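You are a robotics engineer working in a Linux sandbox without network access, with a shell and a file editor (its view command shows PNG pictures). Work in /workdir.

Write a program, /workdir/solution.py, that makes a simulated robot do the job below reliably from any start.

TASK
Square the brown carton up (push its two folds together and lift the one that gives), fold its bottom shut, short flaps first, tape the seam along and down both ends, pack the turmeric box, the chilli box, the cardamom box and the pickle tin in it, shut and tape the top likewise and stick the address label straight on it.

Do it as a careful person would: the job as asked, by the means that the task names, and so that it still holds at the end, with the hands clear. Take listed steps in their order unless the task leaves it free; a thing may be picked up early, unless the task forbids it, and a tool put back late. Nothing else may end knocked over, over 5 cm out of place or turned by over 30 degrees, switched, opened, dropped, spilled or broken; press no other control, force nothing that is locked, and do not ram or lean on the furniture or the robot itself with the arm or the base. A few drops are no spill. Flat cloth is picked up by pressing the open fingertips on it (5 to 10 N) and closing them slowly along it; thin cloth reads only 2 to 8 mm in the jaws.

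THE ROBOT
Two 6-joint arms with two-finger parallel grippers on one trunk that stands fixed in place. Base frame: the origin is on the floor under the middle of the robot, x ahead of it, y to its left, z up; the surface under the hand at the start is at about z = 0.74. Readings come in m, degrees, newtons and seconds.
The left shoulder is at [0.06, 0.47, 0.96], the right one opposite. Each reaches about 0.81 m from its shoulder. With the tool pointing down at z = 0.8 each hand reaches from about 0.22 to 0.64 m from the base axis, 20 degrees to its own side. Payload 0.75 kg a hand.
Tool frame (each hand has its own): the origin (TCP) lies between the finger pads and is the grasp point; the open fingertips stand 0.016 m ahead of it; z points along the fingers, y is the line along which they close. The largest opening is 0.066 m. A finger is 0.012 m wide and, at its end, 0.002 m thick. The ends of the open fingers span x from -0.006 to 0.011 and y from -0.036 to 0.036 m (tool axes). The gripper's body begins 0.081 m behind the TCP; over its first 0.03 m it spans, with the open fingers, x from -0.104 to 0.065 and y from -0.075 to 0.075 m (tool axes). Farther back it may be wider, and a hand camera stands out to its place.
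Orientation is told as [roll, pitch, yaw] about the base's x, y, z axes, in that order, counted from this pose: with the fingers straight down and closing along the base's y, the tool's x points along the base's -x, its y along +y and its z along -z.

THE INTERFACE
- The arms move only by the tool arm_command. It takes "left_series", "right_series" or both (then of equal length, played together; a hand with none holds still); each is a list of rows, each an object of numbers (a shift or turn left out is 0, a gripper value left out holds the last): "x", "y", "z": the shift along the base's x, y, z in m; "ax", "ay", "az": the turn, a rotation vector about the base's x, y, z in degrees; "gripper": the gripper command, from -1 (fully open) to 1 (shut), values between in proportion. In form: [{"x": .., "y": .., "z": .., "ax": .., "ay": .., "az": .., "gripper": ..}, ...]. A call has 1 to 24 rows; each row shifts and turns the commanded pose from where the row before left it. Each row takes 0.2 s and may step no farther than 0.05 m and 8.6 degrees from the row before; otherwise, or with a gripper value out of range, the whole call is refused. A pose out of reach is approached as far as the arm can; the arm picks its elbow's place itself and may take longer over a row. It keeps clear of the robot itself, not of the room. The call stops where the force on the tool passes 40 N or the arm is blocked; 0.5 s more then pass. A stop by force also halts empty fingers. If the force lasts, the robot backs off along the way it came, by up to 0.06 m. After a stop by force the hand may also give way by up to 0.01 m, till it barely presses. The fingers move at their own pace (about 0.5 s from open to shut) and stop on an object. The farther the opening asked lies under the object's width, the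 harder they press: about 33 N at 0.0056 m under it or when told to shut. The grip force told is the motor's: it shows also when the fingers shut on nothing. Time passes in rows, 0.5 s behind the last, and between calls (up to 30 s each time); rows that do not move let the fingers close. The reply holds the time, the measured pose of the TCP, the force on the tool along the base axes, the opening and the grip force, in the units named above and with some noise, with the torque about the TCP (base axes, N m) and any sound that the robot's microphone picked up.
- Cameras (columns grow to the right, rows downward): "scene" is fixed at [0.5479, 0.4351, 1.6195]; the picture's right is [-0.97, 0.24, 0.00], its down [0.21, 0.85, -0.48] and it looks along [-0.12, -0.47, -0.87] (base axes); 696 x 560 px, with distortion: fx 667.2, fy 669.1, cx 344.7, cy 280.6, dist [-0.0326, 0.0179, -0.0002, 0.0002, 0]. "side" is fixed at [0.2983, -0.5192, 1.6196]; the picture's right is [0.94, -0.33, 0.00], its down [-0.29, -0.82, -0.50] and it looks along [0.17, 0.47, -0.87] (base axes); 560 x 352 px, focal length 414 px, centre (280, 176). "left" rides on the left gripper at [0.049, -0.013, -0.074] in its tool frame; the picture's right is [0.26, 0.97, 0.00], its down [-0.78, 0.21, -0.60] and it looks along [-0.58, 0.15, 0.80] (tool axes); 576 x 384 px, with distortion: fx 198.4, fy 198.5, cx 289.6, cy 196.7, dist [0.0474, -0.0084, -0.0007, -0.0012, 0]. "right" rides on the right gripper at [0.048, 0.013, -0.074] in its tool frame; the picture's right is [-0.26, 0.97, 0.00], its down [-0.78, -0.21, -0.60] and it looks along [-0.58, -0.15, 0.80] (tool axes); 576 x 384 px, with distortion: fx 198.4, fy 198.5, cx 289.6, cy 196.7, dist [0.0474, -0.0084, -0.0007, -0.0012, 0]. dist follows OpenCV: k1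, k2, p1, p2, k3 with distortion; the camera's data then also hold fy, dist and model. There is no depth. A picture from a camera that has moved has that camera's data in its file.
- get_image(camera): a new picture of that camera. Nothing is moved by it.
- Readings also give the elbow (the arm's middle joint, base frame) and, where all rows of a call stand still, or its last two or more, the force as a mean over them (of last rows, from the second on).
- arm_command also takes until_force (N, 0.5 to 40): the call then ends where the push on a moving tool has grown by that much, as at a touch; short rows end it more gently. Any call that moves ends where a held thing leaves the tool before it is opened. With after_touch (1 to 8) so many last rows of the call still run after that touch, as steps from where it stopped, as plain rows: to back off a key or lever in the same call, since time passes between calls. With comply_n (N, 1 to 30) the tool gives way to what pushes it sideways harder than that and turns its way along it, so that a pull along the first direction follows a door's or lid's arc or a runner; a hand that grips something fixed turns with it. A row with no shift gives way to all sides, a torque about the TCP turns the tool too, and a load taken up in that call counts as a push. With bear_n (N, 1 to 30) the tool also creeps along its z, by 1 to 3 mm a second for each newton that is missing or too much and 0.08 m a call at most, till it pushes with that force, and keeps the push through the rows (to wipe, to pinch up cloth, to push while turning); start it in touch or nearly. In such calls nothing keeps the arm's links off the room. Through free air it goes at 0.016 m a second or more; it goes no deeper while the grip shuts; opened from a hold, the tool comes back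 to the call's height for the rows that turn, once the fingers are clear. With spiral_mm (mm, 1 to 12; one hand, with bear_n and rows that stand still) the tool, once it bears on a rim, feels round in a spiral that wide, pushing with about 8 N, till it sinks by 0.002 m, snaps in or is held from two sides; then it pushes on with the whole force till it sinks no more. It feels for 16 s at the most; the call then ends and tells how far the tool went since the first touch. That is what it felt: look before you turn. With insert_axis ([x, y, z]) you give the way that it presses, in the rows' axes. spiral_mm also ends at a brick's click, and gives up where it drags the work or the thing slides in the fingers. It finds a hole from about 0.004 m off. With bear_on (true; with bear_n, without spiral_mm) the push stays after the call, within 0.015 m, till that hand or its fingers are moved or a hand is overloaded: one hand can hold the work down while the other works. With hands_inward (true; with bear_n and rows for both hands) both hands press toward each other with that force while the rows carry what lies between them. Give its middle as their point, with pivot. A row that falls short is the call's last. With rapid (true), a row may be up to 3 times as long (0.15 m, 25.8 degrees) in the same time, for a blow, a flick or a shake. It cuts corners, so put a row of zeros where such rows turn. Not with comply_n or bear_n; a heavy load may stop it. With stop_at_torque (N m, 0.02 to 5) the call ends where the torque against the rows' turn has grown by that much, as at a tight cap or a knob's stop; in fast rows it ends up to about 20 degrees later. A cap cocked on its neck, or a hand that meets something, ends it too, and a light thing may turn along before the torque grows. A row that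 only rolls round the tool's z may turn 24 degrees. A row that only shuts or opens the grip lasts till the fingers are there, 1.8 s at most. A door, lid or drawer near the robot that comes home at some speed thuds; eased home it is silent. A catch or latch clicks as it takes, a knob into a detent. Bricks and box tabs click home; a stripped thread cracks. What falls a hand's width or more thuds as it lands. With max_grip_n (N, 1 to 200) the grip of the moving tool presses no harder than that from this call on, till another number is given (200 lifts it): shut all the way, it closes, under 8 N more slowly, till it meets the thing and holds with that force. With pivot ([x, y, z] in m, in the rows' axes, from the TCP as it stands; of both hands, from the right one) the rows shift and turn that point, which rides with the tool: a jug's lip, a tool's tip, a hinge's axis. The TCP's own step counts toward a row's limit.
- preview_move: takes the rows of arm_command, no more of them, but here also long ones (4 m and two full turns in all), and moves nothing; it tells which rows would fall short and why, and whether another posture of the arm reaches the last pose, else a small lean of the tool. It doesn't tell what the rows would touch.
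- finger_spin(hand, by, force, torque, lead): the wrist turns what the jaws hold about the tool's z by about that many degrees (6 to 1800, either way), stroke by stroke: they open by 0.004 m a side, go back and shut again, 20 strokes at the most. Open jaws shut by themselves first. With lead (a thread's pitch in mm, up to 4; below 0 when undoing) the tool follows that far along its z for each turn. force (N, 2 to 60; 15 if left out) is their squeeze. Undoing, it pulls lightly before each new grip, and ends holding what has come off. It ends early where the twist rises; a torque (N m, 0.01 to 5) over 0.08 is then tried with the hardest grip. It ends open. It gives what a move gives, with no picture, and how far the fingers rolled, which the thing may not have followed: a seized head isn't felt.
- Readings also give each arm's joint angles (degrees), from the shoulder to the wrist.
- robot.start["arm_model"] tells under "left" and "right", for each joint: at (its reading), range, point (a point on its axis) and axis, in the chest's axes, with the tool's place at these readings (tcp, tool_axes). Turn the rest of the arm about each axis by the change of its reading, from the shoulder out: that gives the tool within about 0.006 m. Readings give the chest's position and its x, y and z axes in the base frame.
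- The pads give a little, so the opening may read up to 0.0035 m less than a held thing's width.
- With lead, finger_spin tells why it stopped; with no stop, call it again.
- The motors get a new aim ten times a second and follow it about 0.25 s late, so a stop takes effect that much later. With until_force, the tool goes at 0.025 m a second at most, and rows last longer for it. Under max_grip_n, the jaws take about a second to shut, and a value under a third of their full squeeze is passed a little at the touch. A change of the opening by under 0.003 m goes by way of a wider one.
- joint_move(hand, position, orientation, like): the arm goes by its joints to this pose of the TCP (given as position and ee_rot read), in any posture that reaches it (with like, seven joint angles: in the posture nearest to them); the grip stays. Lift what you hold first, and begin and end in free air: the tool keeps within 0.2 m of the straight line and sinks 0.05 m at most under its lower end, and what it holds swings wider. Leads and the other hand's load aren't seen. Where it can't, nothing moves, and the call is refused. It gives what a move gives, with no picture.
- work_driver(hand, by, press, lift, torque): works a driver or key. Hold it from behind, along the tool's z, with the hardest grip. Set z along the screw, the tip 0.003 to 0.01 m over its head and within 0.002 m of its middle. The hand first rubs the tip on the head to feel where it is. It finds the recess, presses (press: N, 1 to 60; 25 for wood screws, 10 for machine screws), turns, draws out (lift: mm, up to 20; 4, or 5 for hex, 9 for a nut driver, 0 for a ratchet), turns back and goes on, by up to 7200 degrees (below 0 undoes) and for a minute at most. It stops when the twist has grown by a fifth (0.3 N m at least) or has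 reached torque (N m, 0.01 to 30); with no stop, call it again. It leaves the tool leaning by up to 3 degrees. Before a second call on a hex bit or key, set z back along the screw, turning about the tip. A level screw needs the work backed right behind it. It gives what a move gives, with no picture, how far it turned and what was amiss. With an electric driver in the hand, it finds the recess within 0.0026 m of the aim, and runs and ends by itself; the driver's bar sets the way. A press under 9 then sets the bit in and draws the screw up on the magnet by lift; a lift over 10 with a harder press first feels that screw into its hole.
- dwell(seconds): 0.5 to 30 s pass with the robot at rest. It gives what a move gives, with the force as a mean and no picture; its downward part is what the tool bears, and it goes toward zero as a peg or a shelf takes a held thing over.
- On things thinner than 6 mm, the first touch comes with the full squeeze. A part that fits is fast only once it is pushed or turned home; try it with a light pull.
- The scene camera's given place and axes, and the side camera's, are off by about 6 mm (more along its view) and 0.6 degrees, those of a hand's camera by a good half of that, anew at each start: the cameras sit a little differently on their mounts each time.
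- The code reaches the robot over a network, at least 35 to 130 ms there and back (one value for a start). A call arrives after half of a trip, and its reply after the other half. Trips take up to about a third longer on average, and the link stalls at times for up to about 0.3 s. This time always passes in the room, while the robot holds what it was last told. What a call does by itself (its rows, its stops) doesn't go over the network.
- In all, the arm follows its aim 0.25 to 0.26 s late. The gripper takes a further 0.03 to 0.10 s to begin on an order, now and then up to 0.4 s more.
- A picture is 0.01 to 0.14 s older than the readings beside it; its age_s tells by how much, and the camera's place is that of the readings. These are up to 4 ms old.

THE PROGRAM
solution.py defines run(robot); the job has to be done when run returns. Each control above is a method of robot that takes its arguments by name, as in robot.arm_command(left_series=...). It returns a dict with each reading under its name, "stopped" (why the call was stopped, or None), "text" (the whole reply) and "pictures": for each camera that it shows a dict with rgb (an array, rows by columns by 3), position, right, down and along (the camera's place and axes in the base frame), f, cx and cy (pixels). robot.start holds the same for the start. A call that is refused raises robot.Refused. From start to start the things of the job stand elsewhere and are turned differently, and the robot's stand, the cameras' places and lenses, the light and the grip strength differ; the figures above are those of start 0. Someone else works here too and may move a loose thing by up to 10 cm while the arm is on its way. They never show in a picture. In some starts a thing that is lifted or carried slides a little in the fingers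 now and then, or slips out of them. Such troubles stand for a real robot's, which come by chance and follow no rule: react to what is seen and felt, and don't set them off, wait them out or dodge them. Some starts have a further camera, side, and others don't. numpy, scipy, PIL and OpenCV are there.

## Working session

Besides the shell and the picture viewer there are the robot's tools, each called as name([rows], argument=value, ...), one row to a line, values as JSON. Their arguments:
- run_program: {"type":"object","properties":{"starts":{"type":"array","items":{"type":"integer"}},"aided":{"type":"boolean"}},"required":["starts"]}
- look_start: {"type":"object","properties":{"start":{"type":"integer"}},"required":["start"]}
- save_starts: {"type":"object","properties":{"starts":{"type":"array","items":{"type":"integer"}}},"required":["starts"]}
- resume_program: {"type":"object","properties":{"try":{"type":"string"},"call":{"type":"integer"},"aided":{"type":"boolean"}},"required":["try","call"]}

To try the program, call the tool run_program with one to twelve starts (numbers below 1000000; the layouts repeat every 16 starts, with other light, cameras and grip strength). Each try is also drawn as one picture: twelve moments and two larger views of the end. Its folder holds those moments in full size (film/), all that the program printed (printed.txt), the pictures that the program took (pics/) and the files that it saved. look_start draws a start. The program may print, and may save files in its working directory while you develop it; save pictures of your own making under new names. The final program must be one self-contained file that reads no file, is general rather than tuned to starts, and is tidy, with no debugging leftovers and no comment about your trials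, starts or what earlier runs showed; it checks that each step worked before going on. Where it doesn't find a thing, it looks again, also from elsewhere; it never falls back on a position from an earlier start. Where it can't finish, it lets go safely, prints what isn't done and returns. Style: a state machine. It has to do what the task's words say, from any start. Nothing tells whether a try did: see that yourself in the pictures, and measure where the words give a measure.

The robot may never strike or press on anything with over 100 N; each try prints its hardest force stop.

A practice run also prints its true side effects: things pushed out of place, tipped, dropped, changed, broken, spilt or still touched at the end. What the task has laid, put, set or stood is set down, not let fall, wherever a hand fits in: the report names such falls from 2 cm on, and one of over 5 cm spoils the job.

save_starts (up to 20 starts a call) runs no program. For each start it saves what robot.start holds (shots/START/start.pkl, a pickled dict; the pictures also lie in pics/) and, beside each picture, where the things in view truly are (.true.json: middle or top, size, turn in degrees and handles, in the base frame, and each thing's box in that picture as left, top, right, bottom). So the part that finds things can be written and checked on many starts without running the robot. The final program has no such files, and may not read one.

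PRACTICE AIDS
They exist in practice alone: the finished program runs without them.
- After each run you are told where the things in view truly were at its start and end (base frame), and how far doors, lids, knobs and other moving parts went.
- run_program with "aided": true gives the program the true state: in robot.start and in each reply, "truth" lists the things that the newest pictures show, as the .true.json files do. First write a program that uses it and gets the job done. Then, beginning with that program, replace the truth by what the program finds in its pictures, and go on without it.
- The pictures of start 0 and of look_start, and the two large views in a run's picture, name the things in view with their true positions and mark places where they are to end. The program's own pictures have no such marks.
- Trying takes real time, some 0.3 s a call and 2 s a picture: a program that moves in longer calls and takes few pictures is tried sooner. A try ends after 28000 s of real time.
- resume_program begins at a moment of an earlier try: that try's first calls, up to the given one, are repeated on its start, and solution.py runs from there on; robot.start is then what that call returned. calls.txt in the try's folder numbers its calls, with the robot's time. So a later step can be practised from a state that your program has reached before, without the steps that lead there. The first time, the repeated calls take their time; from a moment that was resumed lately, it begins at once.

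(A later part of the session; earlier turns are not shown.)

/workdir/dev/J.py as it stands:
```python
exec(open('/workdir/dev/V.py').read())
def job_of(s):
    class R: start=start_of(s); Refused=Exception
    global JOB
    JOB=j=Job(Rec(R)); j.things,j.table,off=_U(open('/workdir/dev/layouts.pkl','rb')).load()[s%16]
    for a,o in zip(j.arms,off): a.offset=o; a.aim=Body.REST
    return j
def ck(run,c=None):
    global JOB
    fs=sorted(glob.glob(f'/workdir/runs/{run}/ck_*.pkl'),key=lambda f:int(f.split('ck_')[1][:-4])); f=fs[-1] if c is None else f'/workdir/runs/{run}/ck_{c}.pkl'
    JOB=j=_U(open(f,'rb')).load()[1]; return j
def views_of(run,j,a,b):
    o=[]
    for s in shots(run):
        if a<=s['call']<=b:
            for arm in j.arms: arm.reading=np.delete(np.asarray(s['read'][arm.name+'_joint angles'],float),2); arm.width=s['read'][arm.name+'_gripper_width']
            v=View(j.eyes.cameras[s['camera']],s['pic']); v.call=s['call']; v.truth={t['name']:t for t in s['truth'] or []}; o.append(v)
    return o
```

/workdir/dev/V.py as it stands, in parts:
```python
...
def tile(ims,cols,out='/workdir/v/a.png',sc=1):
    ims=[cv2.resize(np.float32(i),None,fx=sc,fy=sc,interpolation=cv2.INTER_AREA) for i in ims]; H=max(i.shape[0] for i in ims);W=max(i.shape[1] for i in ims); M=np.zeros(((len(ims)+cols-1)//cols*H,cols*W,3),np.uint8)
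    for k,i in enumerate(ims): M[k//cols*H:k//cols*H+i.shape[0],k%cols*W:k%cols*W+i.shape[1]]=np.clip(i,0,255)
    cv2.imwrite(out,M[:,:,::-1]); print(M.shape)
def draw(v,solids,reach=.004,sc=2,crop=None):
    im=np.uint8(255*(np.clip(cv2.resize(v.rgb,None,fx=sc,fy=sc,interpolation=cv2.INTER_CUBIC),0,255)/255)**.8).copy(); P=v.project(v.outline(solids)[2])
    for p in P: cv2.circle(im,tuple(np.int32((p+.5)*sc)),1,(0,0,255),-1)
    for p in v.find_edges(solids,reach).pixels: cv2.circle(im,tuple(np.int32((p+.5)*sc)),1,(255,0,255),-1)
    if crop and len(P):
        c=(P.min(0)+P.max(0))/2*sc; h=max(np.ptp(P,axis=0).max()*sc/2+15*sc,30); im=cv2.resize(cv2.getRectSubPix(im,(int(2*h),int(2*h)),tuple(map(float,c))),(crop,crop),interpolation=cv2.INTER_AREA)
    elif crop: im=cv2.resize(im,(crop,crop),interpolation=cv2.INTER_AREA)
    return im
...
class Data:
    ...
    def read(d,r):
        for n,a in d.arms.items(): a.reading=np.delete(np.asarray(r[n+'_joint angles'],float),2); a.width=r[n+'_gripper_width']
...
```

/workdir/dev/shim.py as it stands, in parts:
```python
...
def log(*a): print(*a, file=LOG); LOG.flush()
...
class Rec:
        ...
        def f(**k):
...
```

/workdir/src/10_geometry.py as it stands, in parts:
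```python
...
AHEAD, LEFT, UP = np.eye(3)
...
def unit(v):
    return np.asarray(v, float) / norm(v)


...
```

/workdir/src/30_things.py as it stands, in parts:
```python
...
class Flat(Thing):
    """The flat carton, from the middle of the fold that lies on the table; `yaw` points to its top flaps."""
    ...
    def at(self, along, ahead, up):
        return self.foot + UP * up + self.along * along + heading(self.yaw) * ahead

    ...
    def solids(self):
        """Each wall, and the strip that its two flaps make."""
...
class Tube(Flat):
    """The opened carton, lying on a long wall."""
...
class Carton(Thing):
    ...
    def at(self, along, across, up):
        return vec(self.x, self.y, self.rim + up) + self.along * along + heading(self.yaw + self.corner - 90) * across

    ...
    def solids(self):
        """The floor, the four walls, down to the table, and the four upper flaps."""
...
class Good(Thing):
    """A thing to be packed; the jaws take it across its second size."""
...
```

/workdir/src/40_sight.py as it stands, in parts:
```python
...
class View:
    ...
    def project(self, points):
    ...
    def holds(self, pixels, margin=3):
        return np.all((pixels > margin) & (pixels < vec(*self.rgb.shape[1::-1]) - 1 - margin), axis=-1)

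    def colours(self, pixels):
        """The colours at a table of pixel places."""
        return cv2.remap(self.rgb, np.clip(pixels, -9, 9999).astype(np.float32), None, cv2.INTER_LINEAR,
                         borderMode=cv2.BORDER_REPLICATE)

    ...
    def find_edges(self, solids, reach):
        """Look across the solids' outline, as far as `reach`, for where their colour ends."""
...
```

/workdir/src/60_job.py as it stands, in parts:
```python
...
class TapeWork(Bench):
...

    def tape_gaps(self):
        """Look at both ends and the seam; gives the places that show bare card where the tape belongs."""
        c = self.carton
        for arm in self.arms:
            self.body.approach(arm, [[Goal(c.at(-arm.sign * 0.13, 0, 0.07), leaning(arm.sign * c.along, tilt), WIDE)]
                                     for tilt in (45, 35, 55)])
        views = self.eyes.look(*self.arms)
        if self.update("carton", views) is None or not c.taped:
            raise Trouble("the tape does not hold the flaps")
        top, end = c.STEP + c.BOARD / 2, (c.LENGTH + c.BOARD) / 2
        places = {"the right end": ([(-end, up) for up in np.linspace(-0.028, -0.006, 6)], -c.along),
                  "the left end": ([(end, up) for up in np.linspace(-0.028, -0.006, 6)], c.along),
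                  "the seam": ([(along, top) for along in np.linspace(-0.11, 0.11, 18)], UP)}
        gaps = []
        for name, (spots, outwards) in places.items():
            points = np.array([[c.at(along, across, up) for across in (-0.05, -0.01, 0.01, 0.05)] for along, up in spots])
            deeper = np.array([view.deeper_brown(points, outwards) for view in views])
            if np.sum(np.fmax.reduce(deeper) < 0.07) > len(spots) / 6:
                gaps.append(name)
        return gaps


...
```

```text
truly, at the start (base frame, m): brown carton middle [0.482, -0.207, 0.742], turned -96.0 degrees; turmeric box middle [0.327, 0.05, 0.757], turned -159.0 degrees; brown carton inside top [0.438, -0.202, 0.828], turned -96.0 degrees; chilli box middle [0.321, 0.176, 0.757], turned 78.0 degrees; cardamom box middle [0.462, -0.011, 0.755], turned 115.0 degrees; pickle tin middle [0.481, 0.164, 0.761], turned 77.0 degrees; address label middle [0.572, 0.027, 0.815], turned -100.0 degrees; brown carton left bottom flap middle [0.397, -0.162, 0.749], turned to 0.0 degrees (shut 90.0, open 0.0); brown carton front bottom flap middle [0.389, -0.197, 0.742], turned to 0.0 degrees (shut 90.0, open 0.0); brown carton left wall middle [0.486, -0.172, 0.749], turned to 2.0 degrees (shut 90.0, open 0.0); brown carton back bottom flap middle [0.37, -0.366, 0.752], turned to 0.0 degrees (shut 90.0, open 0.0); brown carton left top flap middle [0.575, -0.182, 0.749], turned to 0.0 degrees (shut 90.0, open 0.0); brown carton back wall middle [0.463, -0.376, 0.752], turned to 178.0 degrees (shut 90.0, open 0.0); label feeder middle [0.598, 0.023, 0.777], turned -100.0 degrees; brown carton front top flap middle [0.575, -0.218, 0.742], turned to 0.0 degrees (shut 90.0, open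 0.0); brown carton back top flap middle [0.556, -0.387, 0.752], turned to -0.1 degrees (shut 90.0, open 0.0)
truly, at the end (base frame, m): brown carton middle [0.488, -0.147, 0.792], turned -61.0 degrees; address label middle [0.379, -0.207, 0.845], turned -152.0 degrees; brown carton right top flap middle [0.45, -0.257, 0.839], turned to 90.7 degrees (shut 90.0, open 0.0); brown carton back top flap middle [0.373, -0.208, 0.843], turned to 90.2 degrees (shut 90.0, open 0.0); brown carton right wall middle [0.47, -0.295, 0.792], turned to 90.7 degrees (shut 90.0, open 0.0); brown carton back wall middle [0.335, -0.229, 0.792], turned to 89.3 degrees (shut 90.0, open 0.0)
truly, parts that move: brown carton left bottom flap turns from 90 (shut) to 0 (open) degrees: 0 at the start, 0 to 94.5 on the way, 89.7 at the end; brown carton front bottom flap turns from 90 (shut) to 0 (open) degrees: 0 at the start, 0 to 90.3 on the way, 90 at the end; brown carton left wall turns from 90 (shut) to 0 (open) degrees: 2 at the start, 2 to 135 on the way, 90.7 at the end; brown carton back bottom flap turns from 90 (shut) to 0 (open) degrees: 0 at the start, -0.5 to 90.3 on the way, 90 at the end; brown carton left top flap turns from 90 (shut) to 0 (open) degrees: 0 at the start, 0 to 94.2 on the way, 89.9 at the end; brown carton back wall turns from 90 (shut) to 0 (open) degrees: 178 at the start, 45 to 178 on the way, 89.3 at the end; brown carton front top flap turns from 90 (shut) to 0 (open) degrees: 0 at the start, 0 to 90.2 on the way, 90.2 at the end; brown carton back top flap turns from 90 (shut) to 0 (open) degrees: -0.1 at the start, -2.3 to 90.3 on the way, 90.2 at the end
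Trouble in pack: it found no way there; nothing moved.
The job is done.

start 10: the program ran to its end; ended at 967 s after 674 calls; force stops 0; side effects: none; picture: runs/054_start10/film.png
truly, at the start (base frame, m): brown carton middle [0.39, -0.166, 0.742], turned -80.0 degrees; turmeric box middle [0.323, 0.043, 0.757], turned 47.0 degrees; brown carton inside top [0.346, -0.174, 0.828], turned -80.0 degrees; chilli box middle [0.364, 0.286, 0.757], turned 94.0 degrees; cardamom box middle [0.481, 0.057, 0.755], turned -59.0 degrees; pickle tin middle [0.34, 0.173, 0.761], turned -124.0 degrees; address label middle [0.621, 0.108, 0.815], turned -113.0 degrees; brown carton left wall middle [0.384, -0.132, 0.749], turned to 2.0 degrees (shut 90.0, open 0.0); brown carton left bottom flap middle [0.296, -0.148, 0.749], turned to 0.0 degrees (shut 90.0, open 0.0); brown carton front bottom flap middle [0.298, -0.183, 0.742], turned to 0.0 degrees (shut 90.0, open 0.0); brown carton left top flap middle [0.473, -0.116, 0.749], turned to 0.0 degrees (shut 90.0, open 0.0); brown carton front top flap middle [0.483, -0.15, 0.742], turned to 0.0 degrees (shut 90.0, open 0.0); brown carton back wall middle [0.42, -0.334, 0.752], turned to 178.0 degrees (shut 90.0, open 0.0); brown carton back bottom flap middle [0.328, -0.35, 0.752], turned to 0.0 degrees (shut 90.0, open 0.0); brown carton back top flap middle [0.512, -0.317, 0.752], turned to 0.0 degrees (shut 90.0, open 0.0); carton leaflet middle [0.701, -0.217, 0.873], turned -88.0 degrees
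truly, at the end (base frame, m): brown carton middle [0.485, -0.146, 0.792], turned -64.0 degrees; address label middle [0.373, -0.203, 0.845], turned -153.0 degrees; brown carton right top flap middle [0.442, -0.256, 0.838], turned to 91.2 degrees (shut 90.0, open 0.0); brown carton back top flap middle [0.369, -0.205, 0.843], turned to 90.2 degrees (shut 90.0, open 0.0); brown carton right wall middle [0.462, -0.294, 0.792], turned to 89.6 degrees (shut 90.0, open 0.0); brown carton back wall middle [0.33, -0.224, 0.792], turned to 90.4 degrees (shut 90.0, open 0.0)
truly, parts that move: brown carton left wall turns from 90 (shut) to 0 (open) degrees: 2 at the start, 2 to 135 on the way, 89.6 at the end; brown carton left bottom flap turns from 90 (shut) to 0 (open) degrees: 0 at the start, 0 to 94.4 on the way, 89.7 at the end; brown carton front bottom flap turns from 90 (shut) to 0 (open) degrees: 0 at the start, 0 to 90.3 on the way, 90 at the end; brown carton left top flap turns from 90 (shut) to 0 (open) degrees: 0 at the start, 0 to 94.6 on the way, 89.9 at the end; brown carton front top flap turns from 90 (shut) to 0 (open) degrees: 0 at the start, -0.5 to 90.3 on the way, 90.2 at the end; brown carton back wall turns from 90 (shut) to 0 (open) degrees: 178 at the start, 45 to 178 on the way, 90.4 at the end; brown carton back bottom flap turns from 90 (shut) to 0 (open) degrees: 0 at the start, -1.4 to 90.3 on the way, 90 at the end; brown carton back top flap turns from 90 (shut) to 0 (open) degrees: 0 at the start, -1.2 to 90.3 on the way, 90.2 at the end
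The job is done.

start 11: the program ran to its end; ended at 1184 s after 682 calls; force stops 0; side effects: none; picture: runs/054_start11/film.png
truly, at the start (base frame, m): brown carton middle [0.446, -0.085, 0.742], turned -90.0 degrees; turmeric box middle [0.285, 0.101, 0.757], turned -86.0 degrees; brown carton inside top [0.401, -0.085, 0.828], turned -90.0 degrees; chilli box middle [0.465, 0.156, 0.757], turned -125.0 degrees; cardamom box middle [0.471, 0.298, 0.755], turned 8.0 degrees; pickle tin middle [0.367, 0.317, 0.761], turned -64.0 degrees; address label middle [0.566, 0.165, 0.815], turned -90.0 degrees; brown carton left bottom flap middle [0.356, -0.05, 0.749], turned to 0.0 degrees (shut 90.0, open 0.0); brown carton front bottom flap middle [0.352, -0.085, 0.742], turned to 0.0 degrees (shut 90.0, open 0.0); brown carton left wall middle [0.446, -0.05, 0.749], turned to 2.0 degrees (shut 90.0, open 0.0); brown carton back bottom flap middle [0.352, -0.255, 0.752], turned to 0.0 degrees (shut 90.0, open 0.0); brown carton left top flap middle [0.536, -0.05, 0.749], turned to 0.0 degrees (shut 90.0, open 0.0); brown carton front top flap middle [0.54, -0.085, 0.742], turned to 0.0 degrees (shut 90.0, open 0.0); brown carton back wall middle [0.446, -0.255, 0.752], turned to 178.0 degrees (shut 90.0, open 0.0); brown carton right bottom flap middle [0.356, -0.29, 0.745], turned to -0.0 degrees (shut 90.0, open 0.0); brown carton right wall middle [0.446, -0.29, 0.745], turned to 2.0 degrees (shut 90.0, open 0.0)
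truly, at the end (base frame, m): brown carton middle [0.349, -0.237, 0.876], turned -60.0 degrees; turmeric box middle [0.285, 0.101, 0.757], turned -86.0 degrees; brown carton inside top [0.424, -0.193, 0.921], turned -60.0 degrees; chilli box middle [0.465, 0.156, 0.757], turned -125.0 degrees; cardamom box middle [0.471, 0.298, 0.755], turned 8.0 degrees; pickle tin middle [0.367, 0.317, 0.761], turned -64.0 degrees; address label middle [0.566, 0.165, 0.815], turned -90.0 degrees; red tape gun middle [0.47, -0.504, 0.769], turned 6.0 degrees; brown carton right wall middle [0.487, -0.301, 0.876], turned to 88.0 degrees (shut 90.0, open 0.0); brown carton right top flap middle [0.486, -0.301, 0.787], turned to 0.0 degrees (shut 90.0, open 0.0); brown carton front top flap middle [0.349, -0.237, 0.783], turned to 0.7 degrees (shut 90.0, open 0.0); brown carton front bottom flap middle [0.386, -0.215, 0.927], turned to 90.2 degrees (shut 90.0, open 0.0); brown carton back bottom flap middle [0.464, -0.176, 0.927], turned to 90.3 degrees (shut 90.0, open 0.0); brown carton back wall middle [0.501, -0.155, 0.876], turned to 92.0 degrees (shut 90.0, open 0.0); brown carton back top flap middle [0.501, -0.155, 0.783], turned to 0.6 degrees (shut 90.0, open 0.0); brown carton left bottom flap middle [0.384, -0.129, 0.923], turned to 90.0 degrees (shut 90.0, open 0.0)
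truly, parts that move: brown carton left bottom flap turns from 90 (shut) to 0 (open) degrees: 0 at the start, 0 to 94.1 on the way, 90 at the end; brown carton front bottom flap turns from 90 (shut) to 0 (open) degrees: 0 at the start, -0.6 to 90.3 on the way, 90.2 at the end; brown carton left wall turns from 90 (shut) to 0 (open) degrees: 2 at the start, 2 to 135 on the way, 88 at the end; brown carton back bottom flap turns from 90 (shut) to 0 (open) degrees: 0 at the start, -0.5 to 90.3 on the way, 90.3 at the end; brown carton left top flap turns from 90 (shut) to 0 (open) degrees: 0 at the start, 0 to 0 on the way, -0 at the end; brown carton front top flap turns from 90 (shut) to 0 (open) degrees: 0 at the start, 0 to 4.6 on the way, 0.7 at the end; brown carton back wall turns from 90 (shut) to 0 (open) degrees: 178 at the start, 45 to 178 on the way, 92 at the end; brown carton right bottom flap turns from 90 (shut) to 0 (open) degrees: -0 at the start, -0 to 172 on the way, 90.3 at the end
Trouble in tape: the roller slid off the edge.
No tape on the right end and the left end and the seam.
No tape on the right end.
No tape on the right end.
No tape on the right end.
No tape on the right end.
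No tape on the right end.
No tape on the right end.
halted

start 12: the program ran to its end; ended at 416 s after 238 calls; force stops 0; side effects: none; picture: runs/054_start12/film.png
truly, at the start (base frame, m): brown carton middle [0.446, -0.235, 0.742], turned -90.0 degrees; turmeric box middle [0.336, -0.058, 0.757], turned -23.0 degrees; brown carton inside top [0.401, -0.235, 0.828], turned -90.0 degrees; chilli box middle [0.376, 0.054, 0.757], turned -87.0 degrees; cardamom box middle [0.472, -0.069, 0.755], turned 82.0 degrees; pickle tin middle [0.397, 0.166, 0.761], turned 62.0 degrees; address label middle [0.566, 0.015, 0.815], turned -90.0 degrees; brown carton back wall middle [0.446, -0.405, 0.752], turned to 178.0 degrees (shut 90.0, open 0.0); brown carton back top flap middle [0.54, -0.405, 0.752], turned to 0.0 degrees (shut 90.0, open 0.0); brown carton right wall middle [0.446, -0.44, 0.745], turned to 2.0 degrees (shut 90.0, open 0.0); brown carton back bottom flap middle [0.352, -0.405, 0.752], turned to 0.0 degrees (shut 90.0, open 0.0); brown carton right top flap middle [0.536, -0.44, 0.745], turned to -0.0 degrees (shut 90.0, open 0.0); brown carton right bottom flap middle [0.356, -0.44, 0.745], turned to -0.0 degrees (shut 90.0, open 0.0); brown carton left wall middle [0.446, -0.2, 0.749], turned to 2.0 degrees (shut 90.0, open 0.0); brown carton front top flap middle [0.54, -0.235, 0.742], turned to 0.0 degrees (shut 90.0, open 0.0); brown carton front bottom flap middle [0.352, -0.235, 0.742], turned to 0.0 degrees (shut 90.0, open 0.0)
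truly, at the end (base frame, m): brown carton middle [0.373, -0.211, 0.742], turned -92.0 degrees; turmeric box middle [0.471, 0.114, 0.757], turned 55.0 degrees; brown carton inside top [0.329, -0.21, 0.828], turned -92.0 degrees; chilli box middle [0.293, 0.094, 0.757], turned -112.0 degrees; cardamom box middle [0.542, 0.218, 0.755], turned 151.0 degrees; pickle tin middle [0.397, 0.166, 0.761], turned 62.0 degrees; address label middle [0.566, 0.015, 0.815], turned -90.0 degrees; brown carton left wall middle [0.376, -0.14, 0.813], turned to 53.2 degrees (shut 90.0, open 0.0); brown carton right wall middle [0.368, -0.383, 0.811], turned to 53.2 degrees (shut 90.0, open 0.0); brown carton left bottom flap middle [0.286, -0.138, 0.813], turned to 0.0 degrees (shut 90.0, open 0.0); brown carton right bottom flap middle [0.278, -0.38, 0.81], turned to -0.0 degrees (shut 90.0, open 0.0); brown carton left top flap middle [0.466, -0.143, 0.813], turned to 0.0 degrees (shut 90.0, open 0.0); brown carton right top flap middle [0.458, -0.386, 0.81], turned to -0.0 degrees (shut 90.0, open 0.0); brown carton back wall middle [0.37, -0.313, 0.882], turned to 126.8 degrees (shut 90.0, open 0.0); brown carton back bottom flap middle [0.276, -0.31, 0.882], turned to 0.0 degrees (shut 90.0, open 0.0); brown carton front bottom flap middle [0.28, -0.208, 0.742], turned to 0.3 degrees (shut 90.0, open 0.0)
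truly, parts that move: brown carton back wall turns from 90 (shut) to 0 (open) degrees: 178 at the start, 45 to 178 on the way, 126.8 at the end; brown carton back top flap turns from 90 (shut) to 0 (open) degrees: 0 at the start, 0 to 0 on the way, 0 at the end; brown carton right wall turns from 90 (shut) to 0 (open) degrees: 2 at the start, 2 to 135 on the way, 53.2 at the end; brown carton back bottom flap turns from 90 (shut) to 0 (open) degrees: 0 at the start, 0 to 0 on the way, 0 at the end; brown carton right top flap turns from 90 (shut) to 0 (open) degrees: -0 at the start, -0 to -0 on the way, -0 at the end; brown carton right bottom flap turns from 90 (shut) to 0 (open) degrees: -0 at the start, -0 to -0 on the way, -0 at the end; brown carton left wall turns from 90 (shut) to 0 (open) degrees: 2 at the start, 2 to 135 on the way, 53.2 at the end; brown carton front top flap turns from 90 (shut) to 0 (open) degrees: 0 at the start, 0 to 1.2 on the way, 1.2 at the end
Trouble in square_up: the carton is not in sight.
Trouble in square_up: the carton is not in sight.
Trouble in square_up: the carton is not in sight.
Trouble in square_up: the carton is not in sight.
halted

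start 13: the program ran to its end; ended at 916 s after 602 calls; force stops 0; side effects: none; picture: runs/054_start13/film.png
truly, at the start (base frame, m): brown carton middle [0.462, -0.131, 0.742], turned -91.0 degrees; turmeric box middle [0.346, 0.12, 0.757], turned 4.0 degrees; brown carton inside top [0.418, -0.13, 0.828], turned -91.0 degrees; chilli box middle [0.375, 0.249, 0.757], turned 23.0 degrees; cardamom box middle [0.474, 0.049, 0.755], turned -159.0 degrees; pickle tin middle [0.547, 0.3, 0.761], turned 117.0 degrees; address label middle [0.582, 0.139, 0.815], turned -82.0 degrees; brown carton left bottom flap middle [0.373, -0.095, 0.749], turned to 0.0 degrees (shut 90.0, open 0.0); brown carton front bottom flap middle [0.368, -0.13, 0.742], turned to 0.0 degrees (shut 90.0, open 0.0); brown carton left wall middle [0.463, -0.096, 0.749], turned to 2.0 degrees (shut 90.0, open 0.0); brown carton back bottom flap middle [0.366, -0.3, 0.752], turned to 0.0 degrees (shut 90.0, open 0.0); brown carton back wall middle [0.46, -0.301, 0.752], turned to 178.0 degrees (shut 90.0, open 0.0); brown carton right bottom flap middle [0.369, -0.335, 0.745], turned to -0.0 degrees (shut 90.0, open 0.0); brown carton left top flap middle [0.553, -0.097, 0.749], turned to 0.0 degrees (shut 90.0, open 0.0); label feeder middle [0.607, 0.143, 0.777], turned -82.0 degrees; brown carton front top flap middle [0.556, -0.132, 0.742], turned to 0.0 degrees (shut 90.0, open 0.0)
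truly, at the end (base frame, m): brown carton middle [0.49, -0.144, 0.792], turned -64.0 degrees; address label middle [0.378, -0.201, 0.845], turned -154.0 degrees; brown carton right top flap middle [0.446, -0.257, 0.838], turned to 91.3 degrees (shut 90.0, open 0.0); brown carton back top flap middle [0.375, -0.207, 0.843], turned to 90.2 degrees (shut 90.0, open 0.0); brown carton right wall middle [0.466, -0.295, 0.792], turned to 87.7 degrees (shut 90.0, open 0.0); brown carton back wall middle [0.336, -0.226, 0.792], turned to 92.3 degrees (shut 90.0, open 0.0)
truly, parts that move: brown carton left bottom flap turns from 90 (shut) to 0 (open) degrees: 0 at the start, 0 to 94.8 on the way, 89.7 at the end; brown carton front bottom flap turns from 90 (shut) to 0 (open) degrees: 0 at the start, -0.8 to 90.3 on the way, 90 at the end; brown carton left wall turns from 90 (shut) to 0 (open) degrees: 2 at the start, 2 to 135 on the way, 87.7 at the end; brown carton back bottom flap turns from 90 (shut) to 0 (open) degrees: 0 at the start, -0.3 to 90.3 on the way, 90 at the end; brown carton back wall turns from 90 (shut) to 0 (open) degrees: 178 at the start, 45 to 178 on the way, 92.3 at the end; brown carton right bottom flap turns from 90 (shut) to 0 (open) degrees: -0 at the start, -0 to 172 on the way, 89.7 at the end; brown carton left top flap turns from 90 (shut) to 0 (open) degrees: 0 at the start, 0 to 94.7 on the way, 90 at the end; brown carton front top flap turns from 90 (shut) to 0 (open) degrees: 0 at the start, 0 to 89.9 on the way, 89.9 at the end
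The job is done.

start 14: the program ran to its end; ended at 369 s after 212 calls; force stops 0; side effects: none; picture: runs/054_start14/film.png
truly, at the start (base frame, m): brown carton middle [0.449, -0.202, 0.742], turned -75.0 degrees; turmeric box middle [0.373, 0.025, 0.757], turned 98.0 degrees; brown carton inside top [0.406, -0.213, 0.828], turned -75.0 degrees; chilli box middle [0.344, 0.161, 0.757], turned -138.0 degrees; cardamom box middle [0.48, 0.088, 0.755], turned -82.0 degrees; pickle tin middle [0.521, 0.216, 0.761], turned -166.0 degrees; address label middle [0.621, 0.057, 0.815], turned -119.0 degrees; brown carton left bottom flap middle [0.353, -0.191, 0.749], turned to 0.0 degrees (shut 90.0, open 0.0); brown carton left wall middle [0.44, -0.168, 0.749], turned to 2.0 degrees (shut 90.0, open 0.0); brown carton front bottom flap middle [0.359, -0.226, 0.742], turned to 0.0 degrees (shut 90.0, open 0.0); brown carton left top flap middle [0.527, -0.144, 0.749], turned to 0.0 degrees (shut 90.0, open 0.0); brown carton front top flap middle [0.54, -0.177, 0.742], turned to 0.0 degrees (shut 90.0, open 0.0); brown carton back bottom flap middle [0.403, -0.39, 0.752], turned to 0.0 degrees (shut 90.0, open 0.0); brown carton back wall middle [0.494, -0.366, 0.752], turned to 178.0 degrees (shut 90.0, open 0.0); brown carton right bottom flap middle [0.416, -0.423, 0.745], turned to -0.0 degrees (shut 90.0, open 0.0); brown carton right wall middle [0.503, -0.4, 0.745], turned to 2.0 degrees (shut 90.0, open 0.0)
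truly, at the end (base frame, m): brown carton middle [0.436, -0.165, 0.742], turned -75.0 degrees; turmeric box middle [0.399, 0.264, 0.757], turned 148.0 degrees; chilli box middle [0.344, 0.161, 0.757], turned -138.0 degrees; cardamom box middle [0.48, 0.088, 0.755], turned -82.0 degrees; pickle tin middle [0.521, 0.216, 0.761], turned -166.0 degrees; address label middle [0.621, 0.057, 0.815], turned -119.0 degrees; brown carton left wall middle [0.418, -0.096, 0.814], turned to 53.9 degrees (shut 90.0, open 0.0); brown carton right wall middle [0.479, -0.331, 0.811], turned to 53.9 degrees (shut 90.0, open 0.0); brown carton left bottom flap middle [0.331, -0.119, 0.814], turned to 0.0 degrees (shut 90.0, open 0.0); brown carton left top flap middle [0.505, -0.073, 0.814], turned to 0.0 degrees (shut 90.0, open 0.0); brown carton right bottom flap middle [0.392, -0.354, 0.811], turned to -0.0 degrees (shut 90.0, open 0.0); brown carton back wall middle [0.461, -0.262, 0.883], turned to 126.1 degrees (shut 90.0, open 0.0); brown carton right top flap middle [0.566, -0.309, 0.811], turned to -0.0 degrees (shut 90.0, open 0.0); brown carton back bottom flap middle [0.37, -0.286, 0.883], turned to 0.0 degrees (shut 90.0, open 0.0); brown carton front bottom flap middle [0.345, -0.189, 0.742], turned to 0.5 degrees (shut 90.0, open 0.0); brown carton back top flap middle [0.552, -0.238, 0.883], turned to 0.0 degrees (shut 90.0, open 0.0)
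truly, parts that move: brown carton left bottom flap turns from 90 (shut) to 0 (open) degrees: 0 at the start, 0 to 0 on the way, 0 at the end; brown carton left wall turns from 90 (shut) to 0 (open) degrees: 2 at the start, 2 to 135 on the way, 53.9 at the end; brown carton front bottom flap turns from 90 (shut) to 0 (open) degrees: 0 at the start, 0 to 0.5 on the way, 0.5 at the end; brown carton left top flap turns from 90 (shut) to 0 (open) degrees: 0 at the start, 0 to 0 on the way, 0 at the end; brown carton front top flap turns from 90 (shut) to 0 (open) degrees: 0 at the start, 0 to 1.1 on the way, 1.1 at the end; brown carton back bottom flap turns from 90 (shut) to 0 (open) degrees: 0 at the start, 0 to 0 on the way, 0 at the end; brown carton back wall turns from 90 (shut) to 0 (open) degrees: 178 at the start, 45 to 178 on the way, 126.1 at the end; brown carton right bottom flap turns from 90 (shut) to 0 (open) degrees: -0 at the start, -0 to -0 on the way, -0 at the end
Trouble in square_up: the carton is not in sight.
Trouble in square_up: the carton is not in sight.
Trouble in square_up: the carton is not in sight.
Trouble in square_up: the carton is not in sight.
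halted
```

```bash
cd /workdir && cp -r src bak/src_054; for s in 11 4 1 5 13; do echo S$s; grep -A8 see_gun_in_hand runs/054_start$s/log.txt | grep -v "^--\|  a \|^  see [0-9]" | sed 's/draw_tape:[0-9]* |//' | cut -c1-100 | head -12; done
```

```text
S11
  see_gun_in_hand 179 ('(192 30 2)', '[-1 -3 -1]') cpu 0.2
  heard 188 rip, rip
   m 188  r (472 -283 958) e(-2 13 4) F[3 -2 -9] w23.3 q5=-31
  heard 189 rip
   m 189  r (465 -293 926) e(2 -18 -16) F[1 -3 0] w23.0 q5=-29
  XX Trouble('the roller slid off the edge') ['tape:1870', 'draw_tape:1681']
  see_gun_in_hand 259 ('(192 30 -20)', '[-1 3 -1]') cpu 0.1
  heard 267 rip, rip
   m 267  r (467 -277 957) e(-4 10 3) F[2 0 -10] w21.6 q5=-38
  heard 268 rip
   m 268  r (461 -267 944) e(3 -1 3) F[2 -1 8] w21.6 q5=-37
  heard 269 rip, rip, rip
S4
  see_gun_in_hand 213 ('(190 35 -3)', '[-1 -2 0]') cpu 0.1
   m 222  r (475 -301 954) e(-2 8 2) F[1 -3 -10] w22.6 q5=-30
   m 223  r (467 -306 922) e(1 -19 -17) F[2 -4 -2] w23.0 q5=-27
  XX Trouble('the roller slid off the edge') ['tape:1870', 'draw_tape:1681']
== recover call 223 t 345.3 cpu 24
   m 225 let_go:1930 | r (483 -317 1038) e(5 -2 -2) F[0 0 -9] w22.0 q5=-22
  see_gun_in_hand 342 ('(192 34 -1)', '[-1 -2 0]') cpu 0.1
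   m 349  r (493 -282 955) e(-4 12 4) F[1 -1 -10] w22.1 q5=-31
  heard 350 rip
   m 350  r (487 -273 939) e(3 -1 -1) F[4 -1 6] w22.5 q5=-29
  heard 351 rip, rip, rip
   m 351  r (437 -198 939) e(-2 -3 0) F[7 3 3] w22.5 q5=-22
S1
  see_gun_in_hand 224 ('(191 32 -7)', '[-1 -1 0]') cpu 0.1
   m 231  r (477 -291 957) e(-2 11 5) F[2 0 -9] w21.7 q5=-32
  heard 232 rip
   m 232  r (472 -283 943) e(6 -2 3) F[3 -3 9] w21.7 q5=-31
  heard 233 rip, rip, rip
   m 233  r (422 -210 943) e(2 -6 4) F[6 -1 2] w21.7 q5=-24
   m 234  l (418 -74 956) e(-4 0 -1) F[-9 8 2] w9.8 q5=55
  see_gun_in_hand 290 ('(193 32 -7)', '[-1 -1 0]') cpu 0.1
  heard 299 rip, rip
   m 299  r (481 -292 958) e(-2 11 6) F[1 -1 -10] w21.7 q5=-33
   m 300  r (475 -283 942) e(5 -1 3) F[6 -2 7] w21.6 q5=-31
  heard 301 rip, rip, rip
S5
  see_gun_in_hand 215 ('(188 30 -19)', '[0 4 0]') cpu 0.1
  heard 222 rip, rip
   m 222  r (472 -292 956) e(-3 11 3) F[1 -1 -11] w21.6 q5=-38
  heard 223 rip
   m 223  r (468 -280 941) e(4 1 1) F[7 0 7] w21.6 q5=-39
  heard 224 rip, rip, rip
   m 224  r (418 -204 942) e(-2 -2 1) F[4 2 3] w21.6 q5=-34
  see_gun_in_hand 552 ('(190 30 -26)', '[-1 5 0]') cpu 0.1
  heard 559 rip, rip
   m 559  r (465 -291 873) e(-4 10 3) F[1 -1 -11] w19.4 q5=-55
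  heard 560 rip
   m 560  r (461 -282 856) e(4 -4 -1) F[6 -1 8] w19.4 q5=-57
S13
  see_gun_in_hand 191 ('(191 31 -5)', '[-1 0 0]') cpu 0.1
  heard 200 rip, rip
   m 200  r (473 -286 956) e(-5 14 2) F[2 -2 -9] w21.7 q5=-31
  heard 201 rip
   m 201  r (468 -274 945) e(3 3 3) F[5 -2 9] w21.7 q5=-30
  heard 202 rip, rip
  see_gun_in_hand 512 ('(192 31 -18)', '[0 4 0]') cpu 0.1
  heard 519 rip, rip
   m 519  r (470 -286 875) e(-3 13 5) F[2 -1 -10] w19.7 q5=-50
  heard 520 rip
   m 520  r (466 -278 861) e(4 -2 2) F[2 -1 10] w19.8 q5=-52
  heard 521 rip, rip, rip
```

```bash
cd /workdir && cat >> dev/J.py <<'E'
def logline(run,pat): return [l for l in open(f'/workdir/runs/{run}/log.txt') if pat in l]
def ck_after(run,c):
    cs=sorted(int(f.split('ck_')[1][:-4]) for f in glob.glob(f'/workdir/runs/{run}/ck_*.pkl')); return ck(run,next((k for k in cs if k>=c),cs[-1]))
def faces(run,c,px=1000):
    """rectified right end | top | left end from the views up to call c"""
    j=ck_after(run,c); V=views_of(run,j,c-len(j.eyes.cameras)+1,c); C=j.carton; e=(C.LENGTH+C.BOARD)/2; T=np.arange(-.07,.07,1/px); o=[]
    for P,n in (([(-e,u) for u in np.arange(-.09,.004,1/px)],-C.along),([(a,.006) for a in np.arange(-e,e,1/px)],UP),([(e,u) for u in np.arange(.004,-.09,-1/px)],C.along)):
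        G=np.array([C.at(a,0,u) for a,u in P])[None]+T[:,None,None]*C.across
        v=max(V,key=lambda v:unit(v.place-G.mean((0,1)))@n*v.holds(v.project(G)).mean()); im=v.colours(v.project(G)); o+=[im*150/np.median(im[...,0]),np.full((len(T),3,3),255.)]
    return np.hstack(o)
E
cat > /tmp/a.py <<'E'
exec(open('/workdir/dev/J.py').read())
I=[]
for s in (1,4,11,5,8,10,13,2,7):
    run='054_start%d'%s
    for l in logline(run,'  tape_gaps ')[:2]:
        c=int(l.split()[1]); im=np.uint8(np.clip(faces(run,c),0,255)).copy(); cv2.putText(im,'%d:%d %s'%(s,c,l.split('[')[1].split(']')[0].replace('the ','')),(100,14),0,.4,(255,255,255)); I.append(im)
tile(I,3)
E
python3 /tmp/a.py
```

```text
(840, 1335, 3)
```

View /workdir/v/a.png

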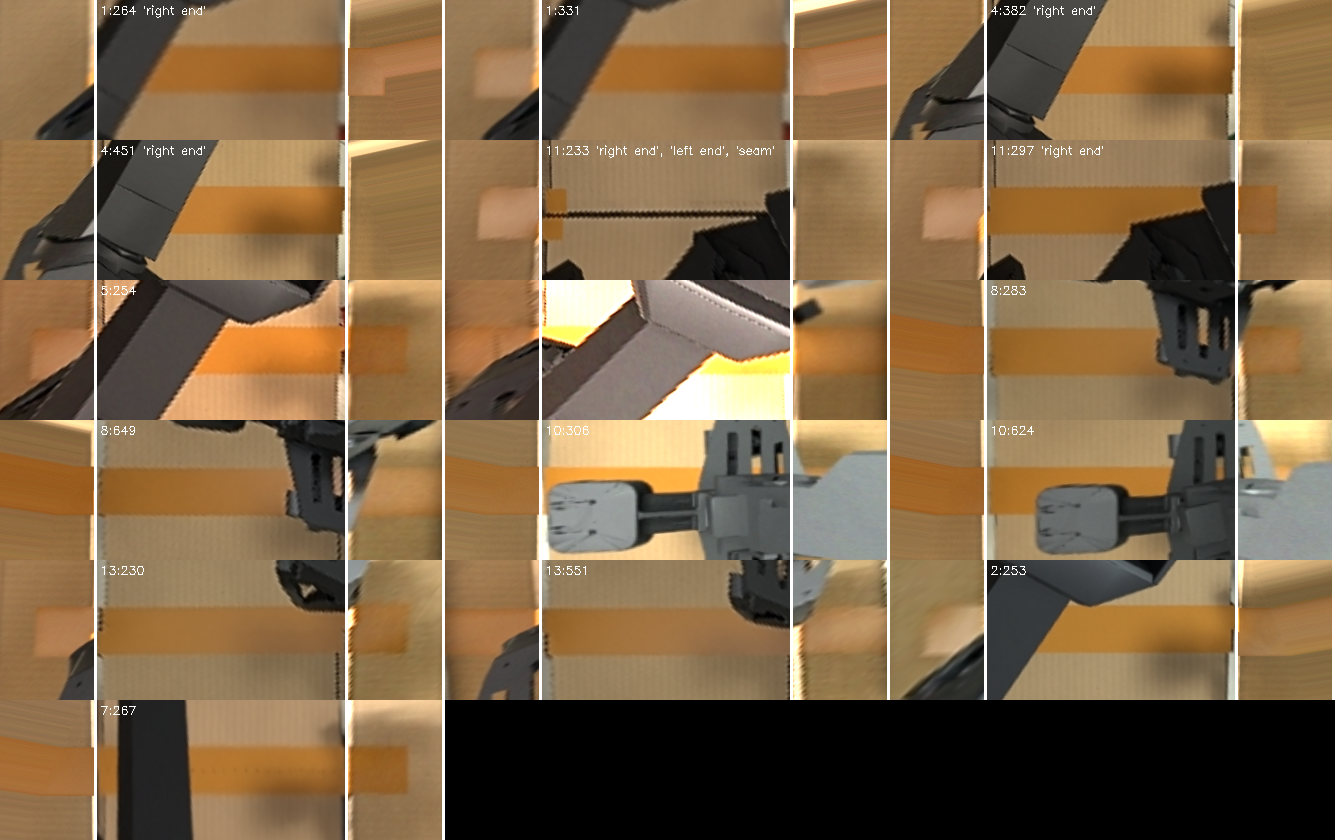

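```bash
cd /workdir && awk '/== shut/{n++} n==2' runs/054_start2/log.txt | cut -c1-200 | head -22; echo; awk '/== shut/{n++} n==2' runs/054_start5/log.txt | cut -c1-200 | sed -n 8,18p; grep -B3 -A1 XX runs/054_start8/log.txt | cut -c1-220;  grep -B2 -A1 "NOT SURE" runs/054_start2/log.txt | cut -c1-220 | head -5; for s in 6 7 12 14; do grep "NOT SURE" runs/054_start$s/log.txt | cut -c1-200 | head -3; done
```

```text
== shut call 484 t 708.8 cpu 50
   a 486 fold_short_flaps:1515 l (351 -60 892) e(-1 -1 -2) [59 32 109 -8 -37 9] 3.0s
   a 488 fold_short_flaps:1515 r (474 -320 894) e(-1 -1 0) [1 34 84 40 90 -127] 1.9s
  see 492 carton moved 1.5 Carton (412 -189) yaw 24.9 corner 93.2 flaps [0 -2 -1 1] sup 0.73 n 272 doubt (4 7) cpu 0.9  | true (488 -148 792) y-64.0 t90 bbf=90 fbf=90 lbf=89 lw=88 rbf=89
   m 493 fold_short_flaps:1515 | l (390 -130 858) e(4 1 5) F[-4 7 6] w60.1 q5=-29 | r (442 -253 854) e(1 -6 1) F[1 -4 7] w60.3 q5=78
   m 494 fold_short_flaps:1518 | l (415 -95 843) e(1 2 -6) F[2 -2 10] w35.1 q5=-32
   m 495 fold_short_flaps:1520 | r (458 -287 929) e(0 1 0) F[0 1 -5] w60.0 q5=89
   a 496 fold_short_flaps:1521 r (474 -291 899) e(-2 0 0) [24 15 100 -4 53 -3] 3.8s
  see 500 carton moved 5.2 Carton (416 -188) yaw 25.5 corner 91.6 flaps [94 52 -18 1] sup 0.76 n 230 doubt (4 4) cpu 0.1  | true (490 -151 792) y-65.0 t90 fbf=90 lbf=89 ltf=94 lw=88 rbf=89 rtf=53
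   a 503 fold_short_flaps:1521 r (480 -290 896) e(-1 -1 -3) [24 15 101 -2 51 -4] 2.7s
   m 504 fold_short_flaps:1524 | r (482 -289 812) e(1 0 3) F[1 2 7] w66.2 q5=36
   m 505 fold_short_flaps:1525 | r (480 -290 809) e(-1 -1 -1) F[1 2 6] w6.8 q5=35
   m 506 fold_short_flaps:1528 | r (479 -289 808) e(-2 0 -1) F[1 2 3] w65.8 q5=35
   m 507 fold_short_flaps:1529 | r (484 -323 929) e(3 0 0) F[0 0 -4] w65.8 q5=55
   a 509 crease_long_flap:1541 r (343 -323 957) e(1 0 -1) [-6 29 114 60 110 14] 5.8s
  see 513 carton moved 3.7 Carton (417 -190) yaw 25.2 corner 92.5 flaps [94 91 -17 3] sup 0.68 n 269 doubt (5 6) cpu 0.9  | true (490 -151 792) y-65.0 t90 fbf=90 lbf=89 ltf=94 lw=88 rbf=89 rtf=90
   a 514 crease_long_flap:1541 r (347 -324 957) e(1 1 0) [-6 30 113 60 110 15] 1.9s
   m 515 crease_long_flap:1544 | r (371 -318 928) e(9 0 27) F[-4 2 36] w41.9 q5=109
  !! arm_command 516 748.2 stopped in row 1 (right hand): the force on the tool passed its limit at 58 N (the readings are from after the stop); the commanded pose is now the me | 
   m 516 crease_long_flap:1545 | r (375 -317 933) e(0 0 0) F[3 -1 0] w32.3 q5=109
  XX Trouble('a move was stopped') ['shut:1857', 'fold_long_flaps:1555', 'crease_long_flap:1545', 'move_one:420', 'move:416']
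== recover call 516 t 748.2 cpu 53

   m 484 fold_short_flaps:1518 | l (412 -95 844) e(-1 2 -6) F[4 -5 11] w34.9 q5=-31
   m 485 fold_short_flaps:1520 | r (461 -284 930) e(-1 3 0) F[-1 1 -5] w60.3 q5=89
   a 486 fold_short_flaps:1521 r (478 -289 901) e(-1 0 2) [25 15 100 -2 52 0] 4.0s
  see 490 carton moved 2.3 Carton (415 -187) yaw 25.6 corner 91.9 flaps [94 53 -1 2] sup 0.78 n 286 doubt (4 4) cpu 0.1  | true (489 -147 792) y-64.0 t90 lbf=89 ltf=94 lw=88 rbf=89 rtf=52
   a 493 fold_short_flaps:1521 r (479 -291 896) e(-1 -2 -4) [24 15 101 -1 49 0] 3.1s
   m 494 fold_short_flaps:1524 | r (480 -289 812) e(0 0 2) F[2 2 7] w65.9 q5=34
   m 495 fold_short_flaps:1525 | r (478 -290 808) e(-2 -1 -1) F[-1 -1 5] w7.1 q5=33
   m 496 fold_short_flaps:1528 | r (476 -289 808) e(-3 -1 -2) F[-2 -1 0] w66.1 q5=34
   m 497 fold_short_flaps:1529 | r (481 -323 929) e(2 -1 -1) F[-1 1 -4] w66.1 q5=53
   a 500 crease_long_flap:1541 r (373 -307 965) e(0 0 1) [-3 31 106 65 110 -140] 7.7s
  see 504 carton moved 3.1 Carton (414 -190) yaw 25.9 corner 90.8 flaps [94 92 0 1] sup 0.73 n 256 doubt (6 7) cpu 0.8  | true (488 -147 792) y-64.0 t90 fbf=90 lbf=89 ltf=94 lw=88 rbf=89 rtf=95
   m 321 lift_good:1245 | r (288 62 754) e(1 2 3) F[-1 -2 3] w65.6 q5=-43
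   m 322 lift_good:1246 | r (288 61 753) e(1 2 2) F[-1 -1 4] w49.3 q5=-43
   m 323 lift_good:1252 | r (289 61 815) e(1 2 -1) F[0 2 -6] w49.3 q5=-50
  XX Refused('it found no way there; nothing moved') ['pack:1903', 'put_inside:1333', 'reach_one:1210', 'reach:1201', 'approach:521', 'swing:475', 'by_joints:493', 'f:1994', 'call:67', '_answer:53']
== recover call 324 t 490.7 cpu 31
== pack call 281 t 427.3 cpu 25
   a 285 lift_good:1239 l (401 150 819) e(1 0 0) [42 32 88 2 61 69] 4.9s
  see 288 chilli box NOT SURE Good (434 151) yaw 25.0 sup 0.29 n 30 doubt (13 7) cpu 0.2  | true (450 111 757) y-155.0 t0
  XX Trouble('the chilli box is not in sight') ['pack:1904', 'hand_over:1322', 'relocate:1289', 'lift_good:1240', 'see:1183']
  see 66 carton NOT SURE Flat (413 -171) yaw 8.5 sup 0.45 n 150 doubt (6 7) cpu 0.7  | true (398 -57 742) y-82.0 t0
  see 97 carton NOT SURE Flat (414 -171) yaw 8.5 sup 0.50 n 255 doubt (5 5) cpu 1.0  | true (398 -57 742) y-82.0 t0
  see 409 pickle tin NOT SURE Good (521 164) yaw 360.0 sup 0.37 n 23 doubt (15 8) cpu 0.2  | true (514 164 761) y-135.0 t0
  see 437 pickle tin NOT SURE Good (521 163) yaw 360.0 sup 0.41 n 30 doubt (12 7) cpu 0.2  | true (514 164 761) y-135.0 t0
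  see 464 pickle tin NOT SURE Good (531 170) yaw 360.0 sup 0.38 n 35 doubt (8 11) cpu 0.2  | true (514 164 761) y-135.0 t0
  see 126 carton NOT SURE Tube (364 -333) yaw -2.0 corner 53.2 sup 0.50 n 277 doubt (4 7) cpu 0.9  | true (373 -211 742) y-92.0 t0 lw=53
  see 162 carton NOT SURE Tube (364 -333) yaw -2.0 corner 53.3 sup 0.50 n 283 doubt (4 8) cpu 0.9  | true (373 -211 742) y-92.0 t0 lw=53
  see 200 carton NOT SURE Tube (364 -333) yaw -2.0 corner 53.2 sup 0.49 n 277 doubt (4 8) cpu 0.9  | true (373 -211 742) y-92.0 t0 lw=53
  see 99 carton NOT SURE Tube (468 -278) yaw 14.7 corner 53.2 sup 0.49 n 261 doubt (8 7) cpu 0.9  | true (436 -165 742) y-75.0 t0 lw=53
  see 136 carton NOT SURE Tube (468 -278) yaw 14.7 corner 52.9 sup 0.48 n 268 doubt (8 7) cpu 1.0  | true (436 -165 742) y-75.0 t0 lw=53
  see 174 carton NOT SURE Tube (469 -278) yaw 14.9 corner 52.9 sup 0.48 n 263 doubt (8 7) cpu 1.0  | true (436 -165 742) y-75.0 t0 lw=53
```

```bash
cd /workdir && for d in runs/052_* runs/053_* runs/054_*; do echo "$(basename $d) tube $(grep -m1 'Tube' $d/log.txt | grep -o 'lw=[0-9]*') $(grep -m1 'Tube' $d/log.txt | grep -o 'sup [0-9.]*') | $(awk '/== shut/{n++} n==1' $d/log.txt | grep '  see.*carton' | head -6 | sed 's/.*t[0-9]* \([a-z]*=\)/\1/' | sed 's/lw=[0-9]*//; s/lbf=[0-9]*//' | tr '\n' ';' | cut -c1-150)"; done; grep -h "lw=" runs/052_start12/log.txt | cut -c1-170 | head -3
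```

```text
052_start0 tube lw=66 sup 0.72 | 
052_start10 tube lw=58 sup 0.79 | 
052_start12 tube lw=66 sup 0.53 | 
052_start13 tube lw=70 sup 0.65 | 
053_start0 tube lw=69 sup 0.70 | ;  rbf=52;  rbf=92;fbf=70   rbf=92;bbf=82 fbf=85   rbf=92;
053_start15 tube lw=59 sup 0.58 | ;  rbf=51;  rbf=91;btf=2 fbf=70   rbf=91;bbf=82 btf=2 fbf=86   rbf=91;
053_start3 tube lw=65 sup 0.76 | ;  rbf=53;  rbf=91;fbf=69   rbf=91;bbf=82 fbf=86   rbf=91;
053_start9 tube lw=69 sup 0.60 | ;  rbf=51;  rbf=91;fbf=71   rbf=91;bbf=85 fbf=87   rbf=91;bbf=88 fbf=90   rbf=91;
054_start1 tube lw=58 sup 0.53 | ;  rbf=52;  rbf=90;fbf=69   rbf=90;bbf=86 fbf=87   rbf=90;bbf=90 fbf=90   rbf=90;
054_start10 tube lw=54 sup 0.74 | ;  rbf=51;  rbf=90;fbf=70   rbf=90;bbf=85 fbf=86   rbf=90;bbf=90 fbf=89   rbf=90;
054_start11 tube lw=67 sup 0.68 | ;  rbf=53;  rbf=91;fbf=70   rbf=91;bbf=68 fbf=81   rbf=91;bbf=78 btf=-3 fbf=85 ftf=4   rbf=91;
054_start12 tube lw=53 sup 0.56 | 
054_start13 tube lw=60 sup 0.69 | ;  rbf=52;  rbf=91;fbf=70   rbf=91;bbf=76 fbf=83   rbf=91;bbf=86 fbf=88   rbf=91;
054_start14 tube lw=53 sup 0.60 | 
054_start2 tube lw=58 sup 0.51 | ;  rbf=53;  rbf=90;fbf=70   rbf=90;bbf=83 fbf=86 ftf=2   rbf=90;bbf=89 fbf=90 ftf=2   rbf=90;
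054_start4 tube lw=71 sup 0.59 | ;  rbf=50;  rbf=91;fbf=69   rbf=91;bbf=69 fbf=82   rbf=91;bbf=79 btf=-4 fbf=86 ftf=5   rbf=91;
054_start5 tube lw=57 sup 0.62 | ;  rbf=52;  rbf=93;fbf=70   rbf=93;bbf=80 fbf=85   rbf=93;bbf=90 fbf=90   rbf=93;
054_start6 tube   | 
054_start7 tube lw=70 sup 0.61 | ;  rbf=52;  rbf=92;fbf=69   rbf=92;bbf=70 fbf=83   rbf=92;bbf=83 btf=-4 fbf=88 ftf=4   rbf=92;
054_start8 tube  sup 0.85 | ;  rbf=52;  rbf=91;fbf=70   rbf=91;bbf=73 fbf=82   rbf=91;bbf=85 btf=-2 fbf=88 ftf=3   rbf=91;
  see 124 carton moved 9.2 Tube (361 -303) yaw -1.3 sup 0.53 n 312 doubt (4 5) cpu 1.0  | true (368 -183 742) y-91.0 t0 lw=66
  see 132 carton moved 2.0 Tube (361 -305) yaw -1.1 sup 0.59 n 274 doubt (4 6) cpu 1.0  | true (368 -183 742) y-91.0 t0 lw=66
  see 146 carton NOT SURE Carton (390 -115) yaw 36.4 corner 93.1 flaps [0 0 0 -5] sup 0.15 n 72 doubt (5 17) cpu 1.1  | true (391 -55 742) y-87.0 t0 lw=35
```

```bash
cd /workdir && cat > /tmp/a.py <<'E'
exec(open('/workdir/dev/J.py').read())
I=[]
for run,c,name,th in (('054_start6',97,'carton',Flat(.414,-.171,8.5,.74)),('054_start12',126,'carton',Tube(.364,-.333,-2,.74,53.2)),('054_start7',409,'pickle tin',Good(.521,.164,0,.74,'pickle tin'))):
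    j=ck_after(run,c); th.table=j.table.height; V=views_of(run,j,c-3,c)
    I+=[draw(v,th.solids(),crop=300) for v in V]+[np.zeros((300,300,3))]*(4-len(V))
    print([(v.camera.name,len(m.solid),m.tried) for v in V for m in [v.find_edges(th.solids(),.004)]])
tile(I,4)
E
python3 /tmp/a.py
```

```text
[('left', 107, 148), ('right', 119, 173), ('scene', 2, 73), ('side', 108, 110)]
[('left', 69, 126), ('right', 86, 188), ('scene', 69, 80), ('side', 142, 159)]
[('left', 21, 23), ('scene', 0, 10), ('side', 16, 22)]
(900, 1200, 3)
```

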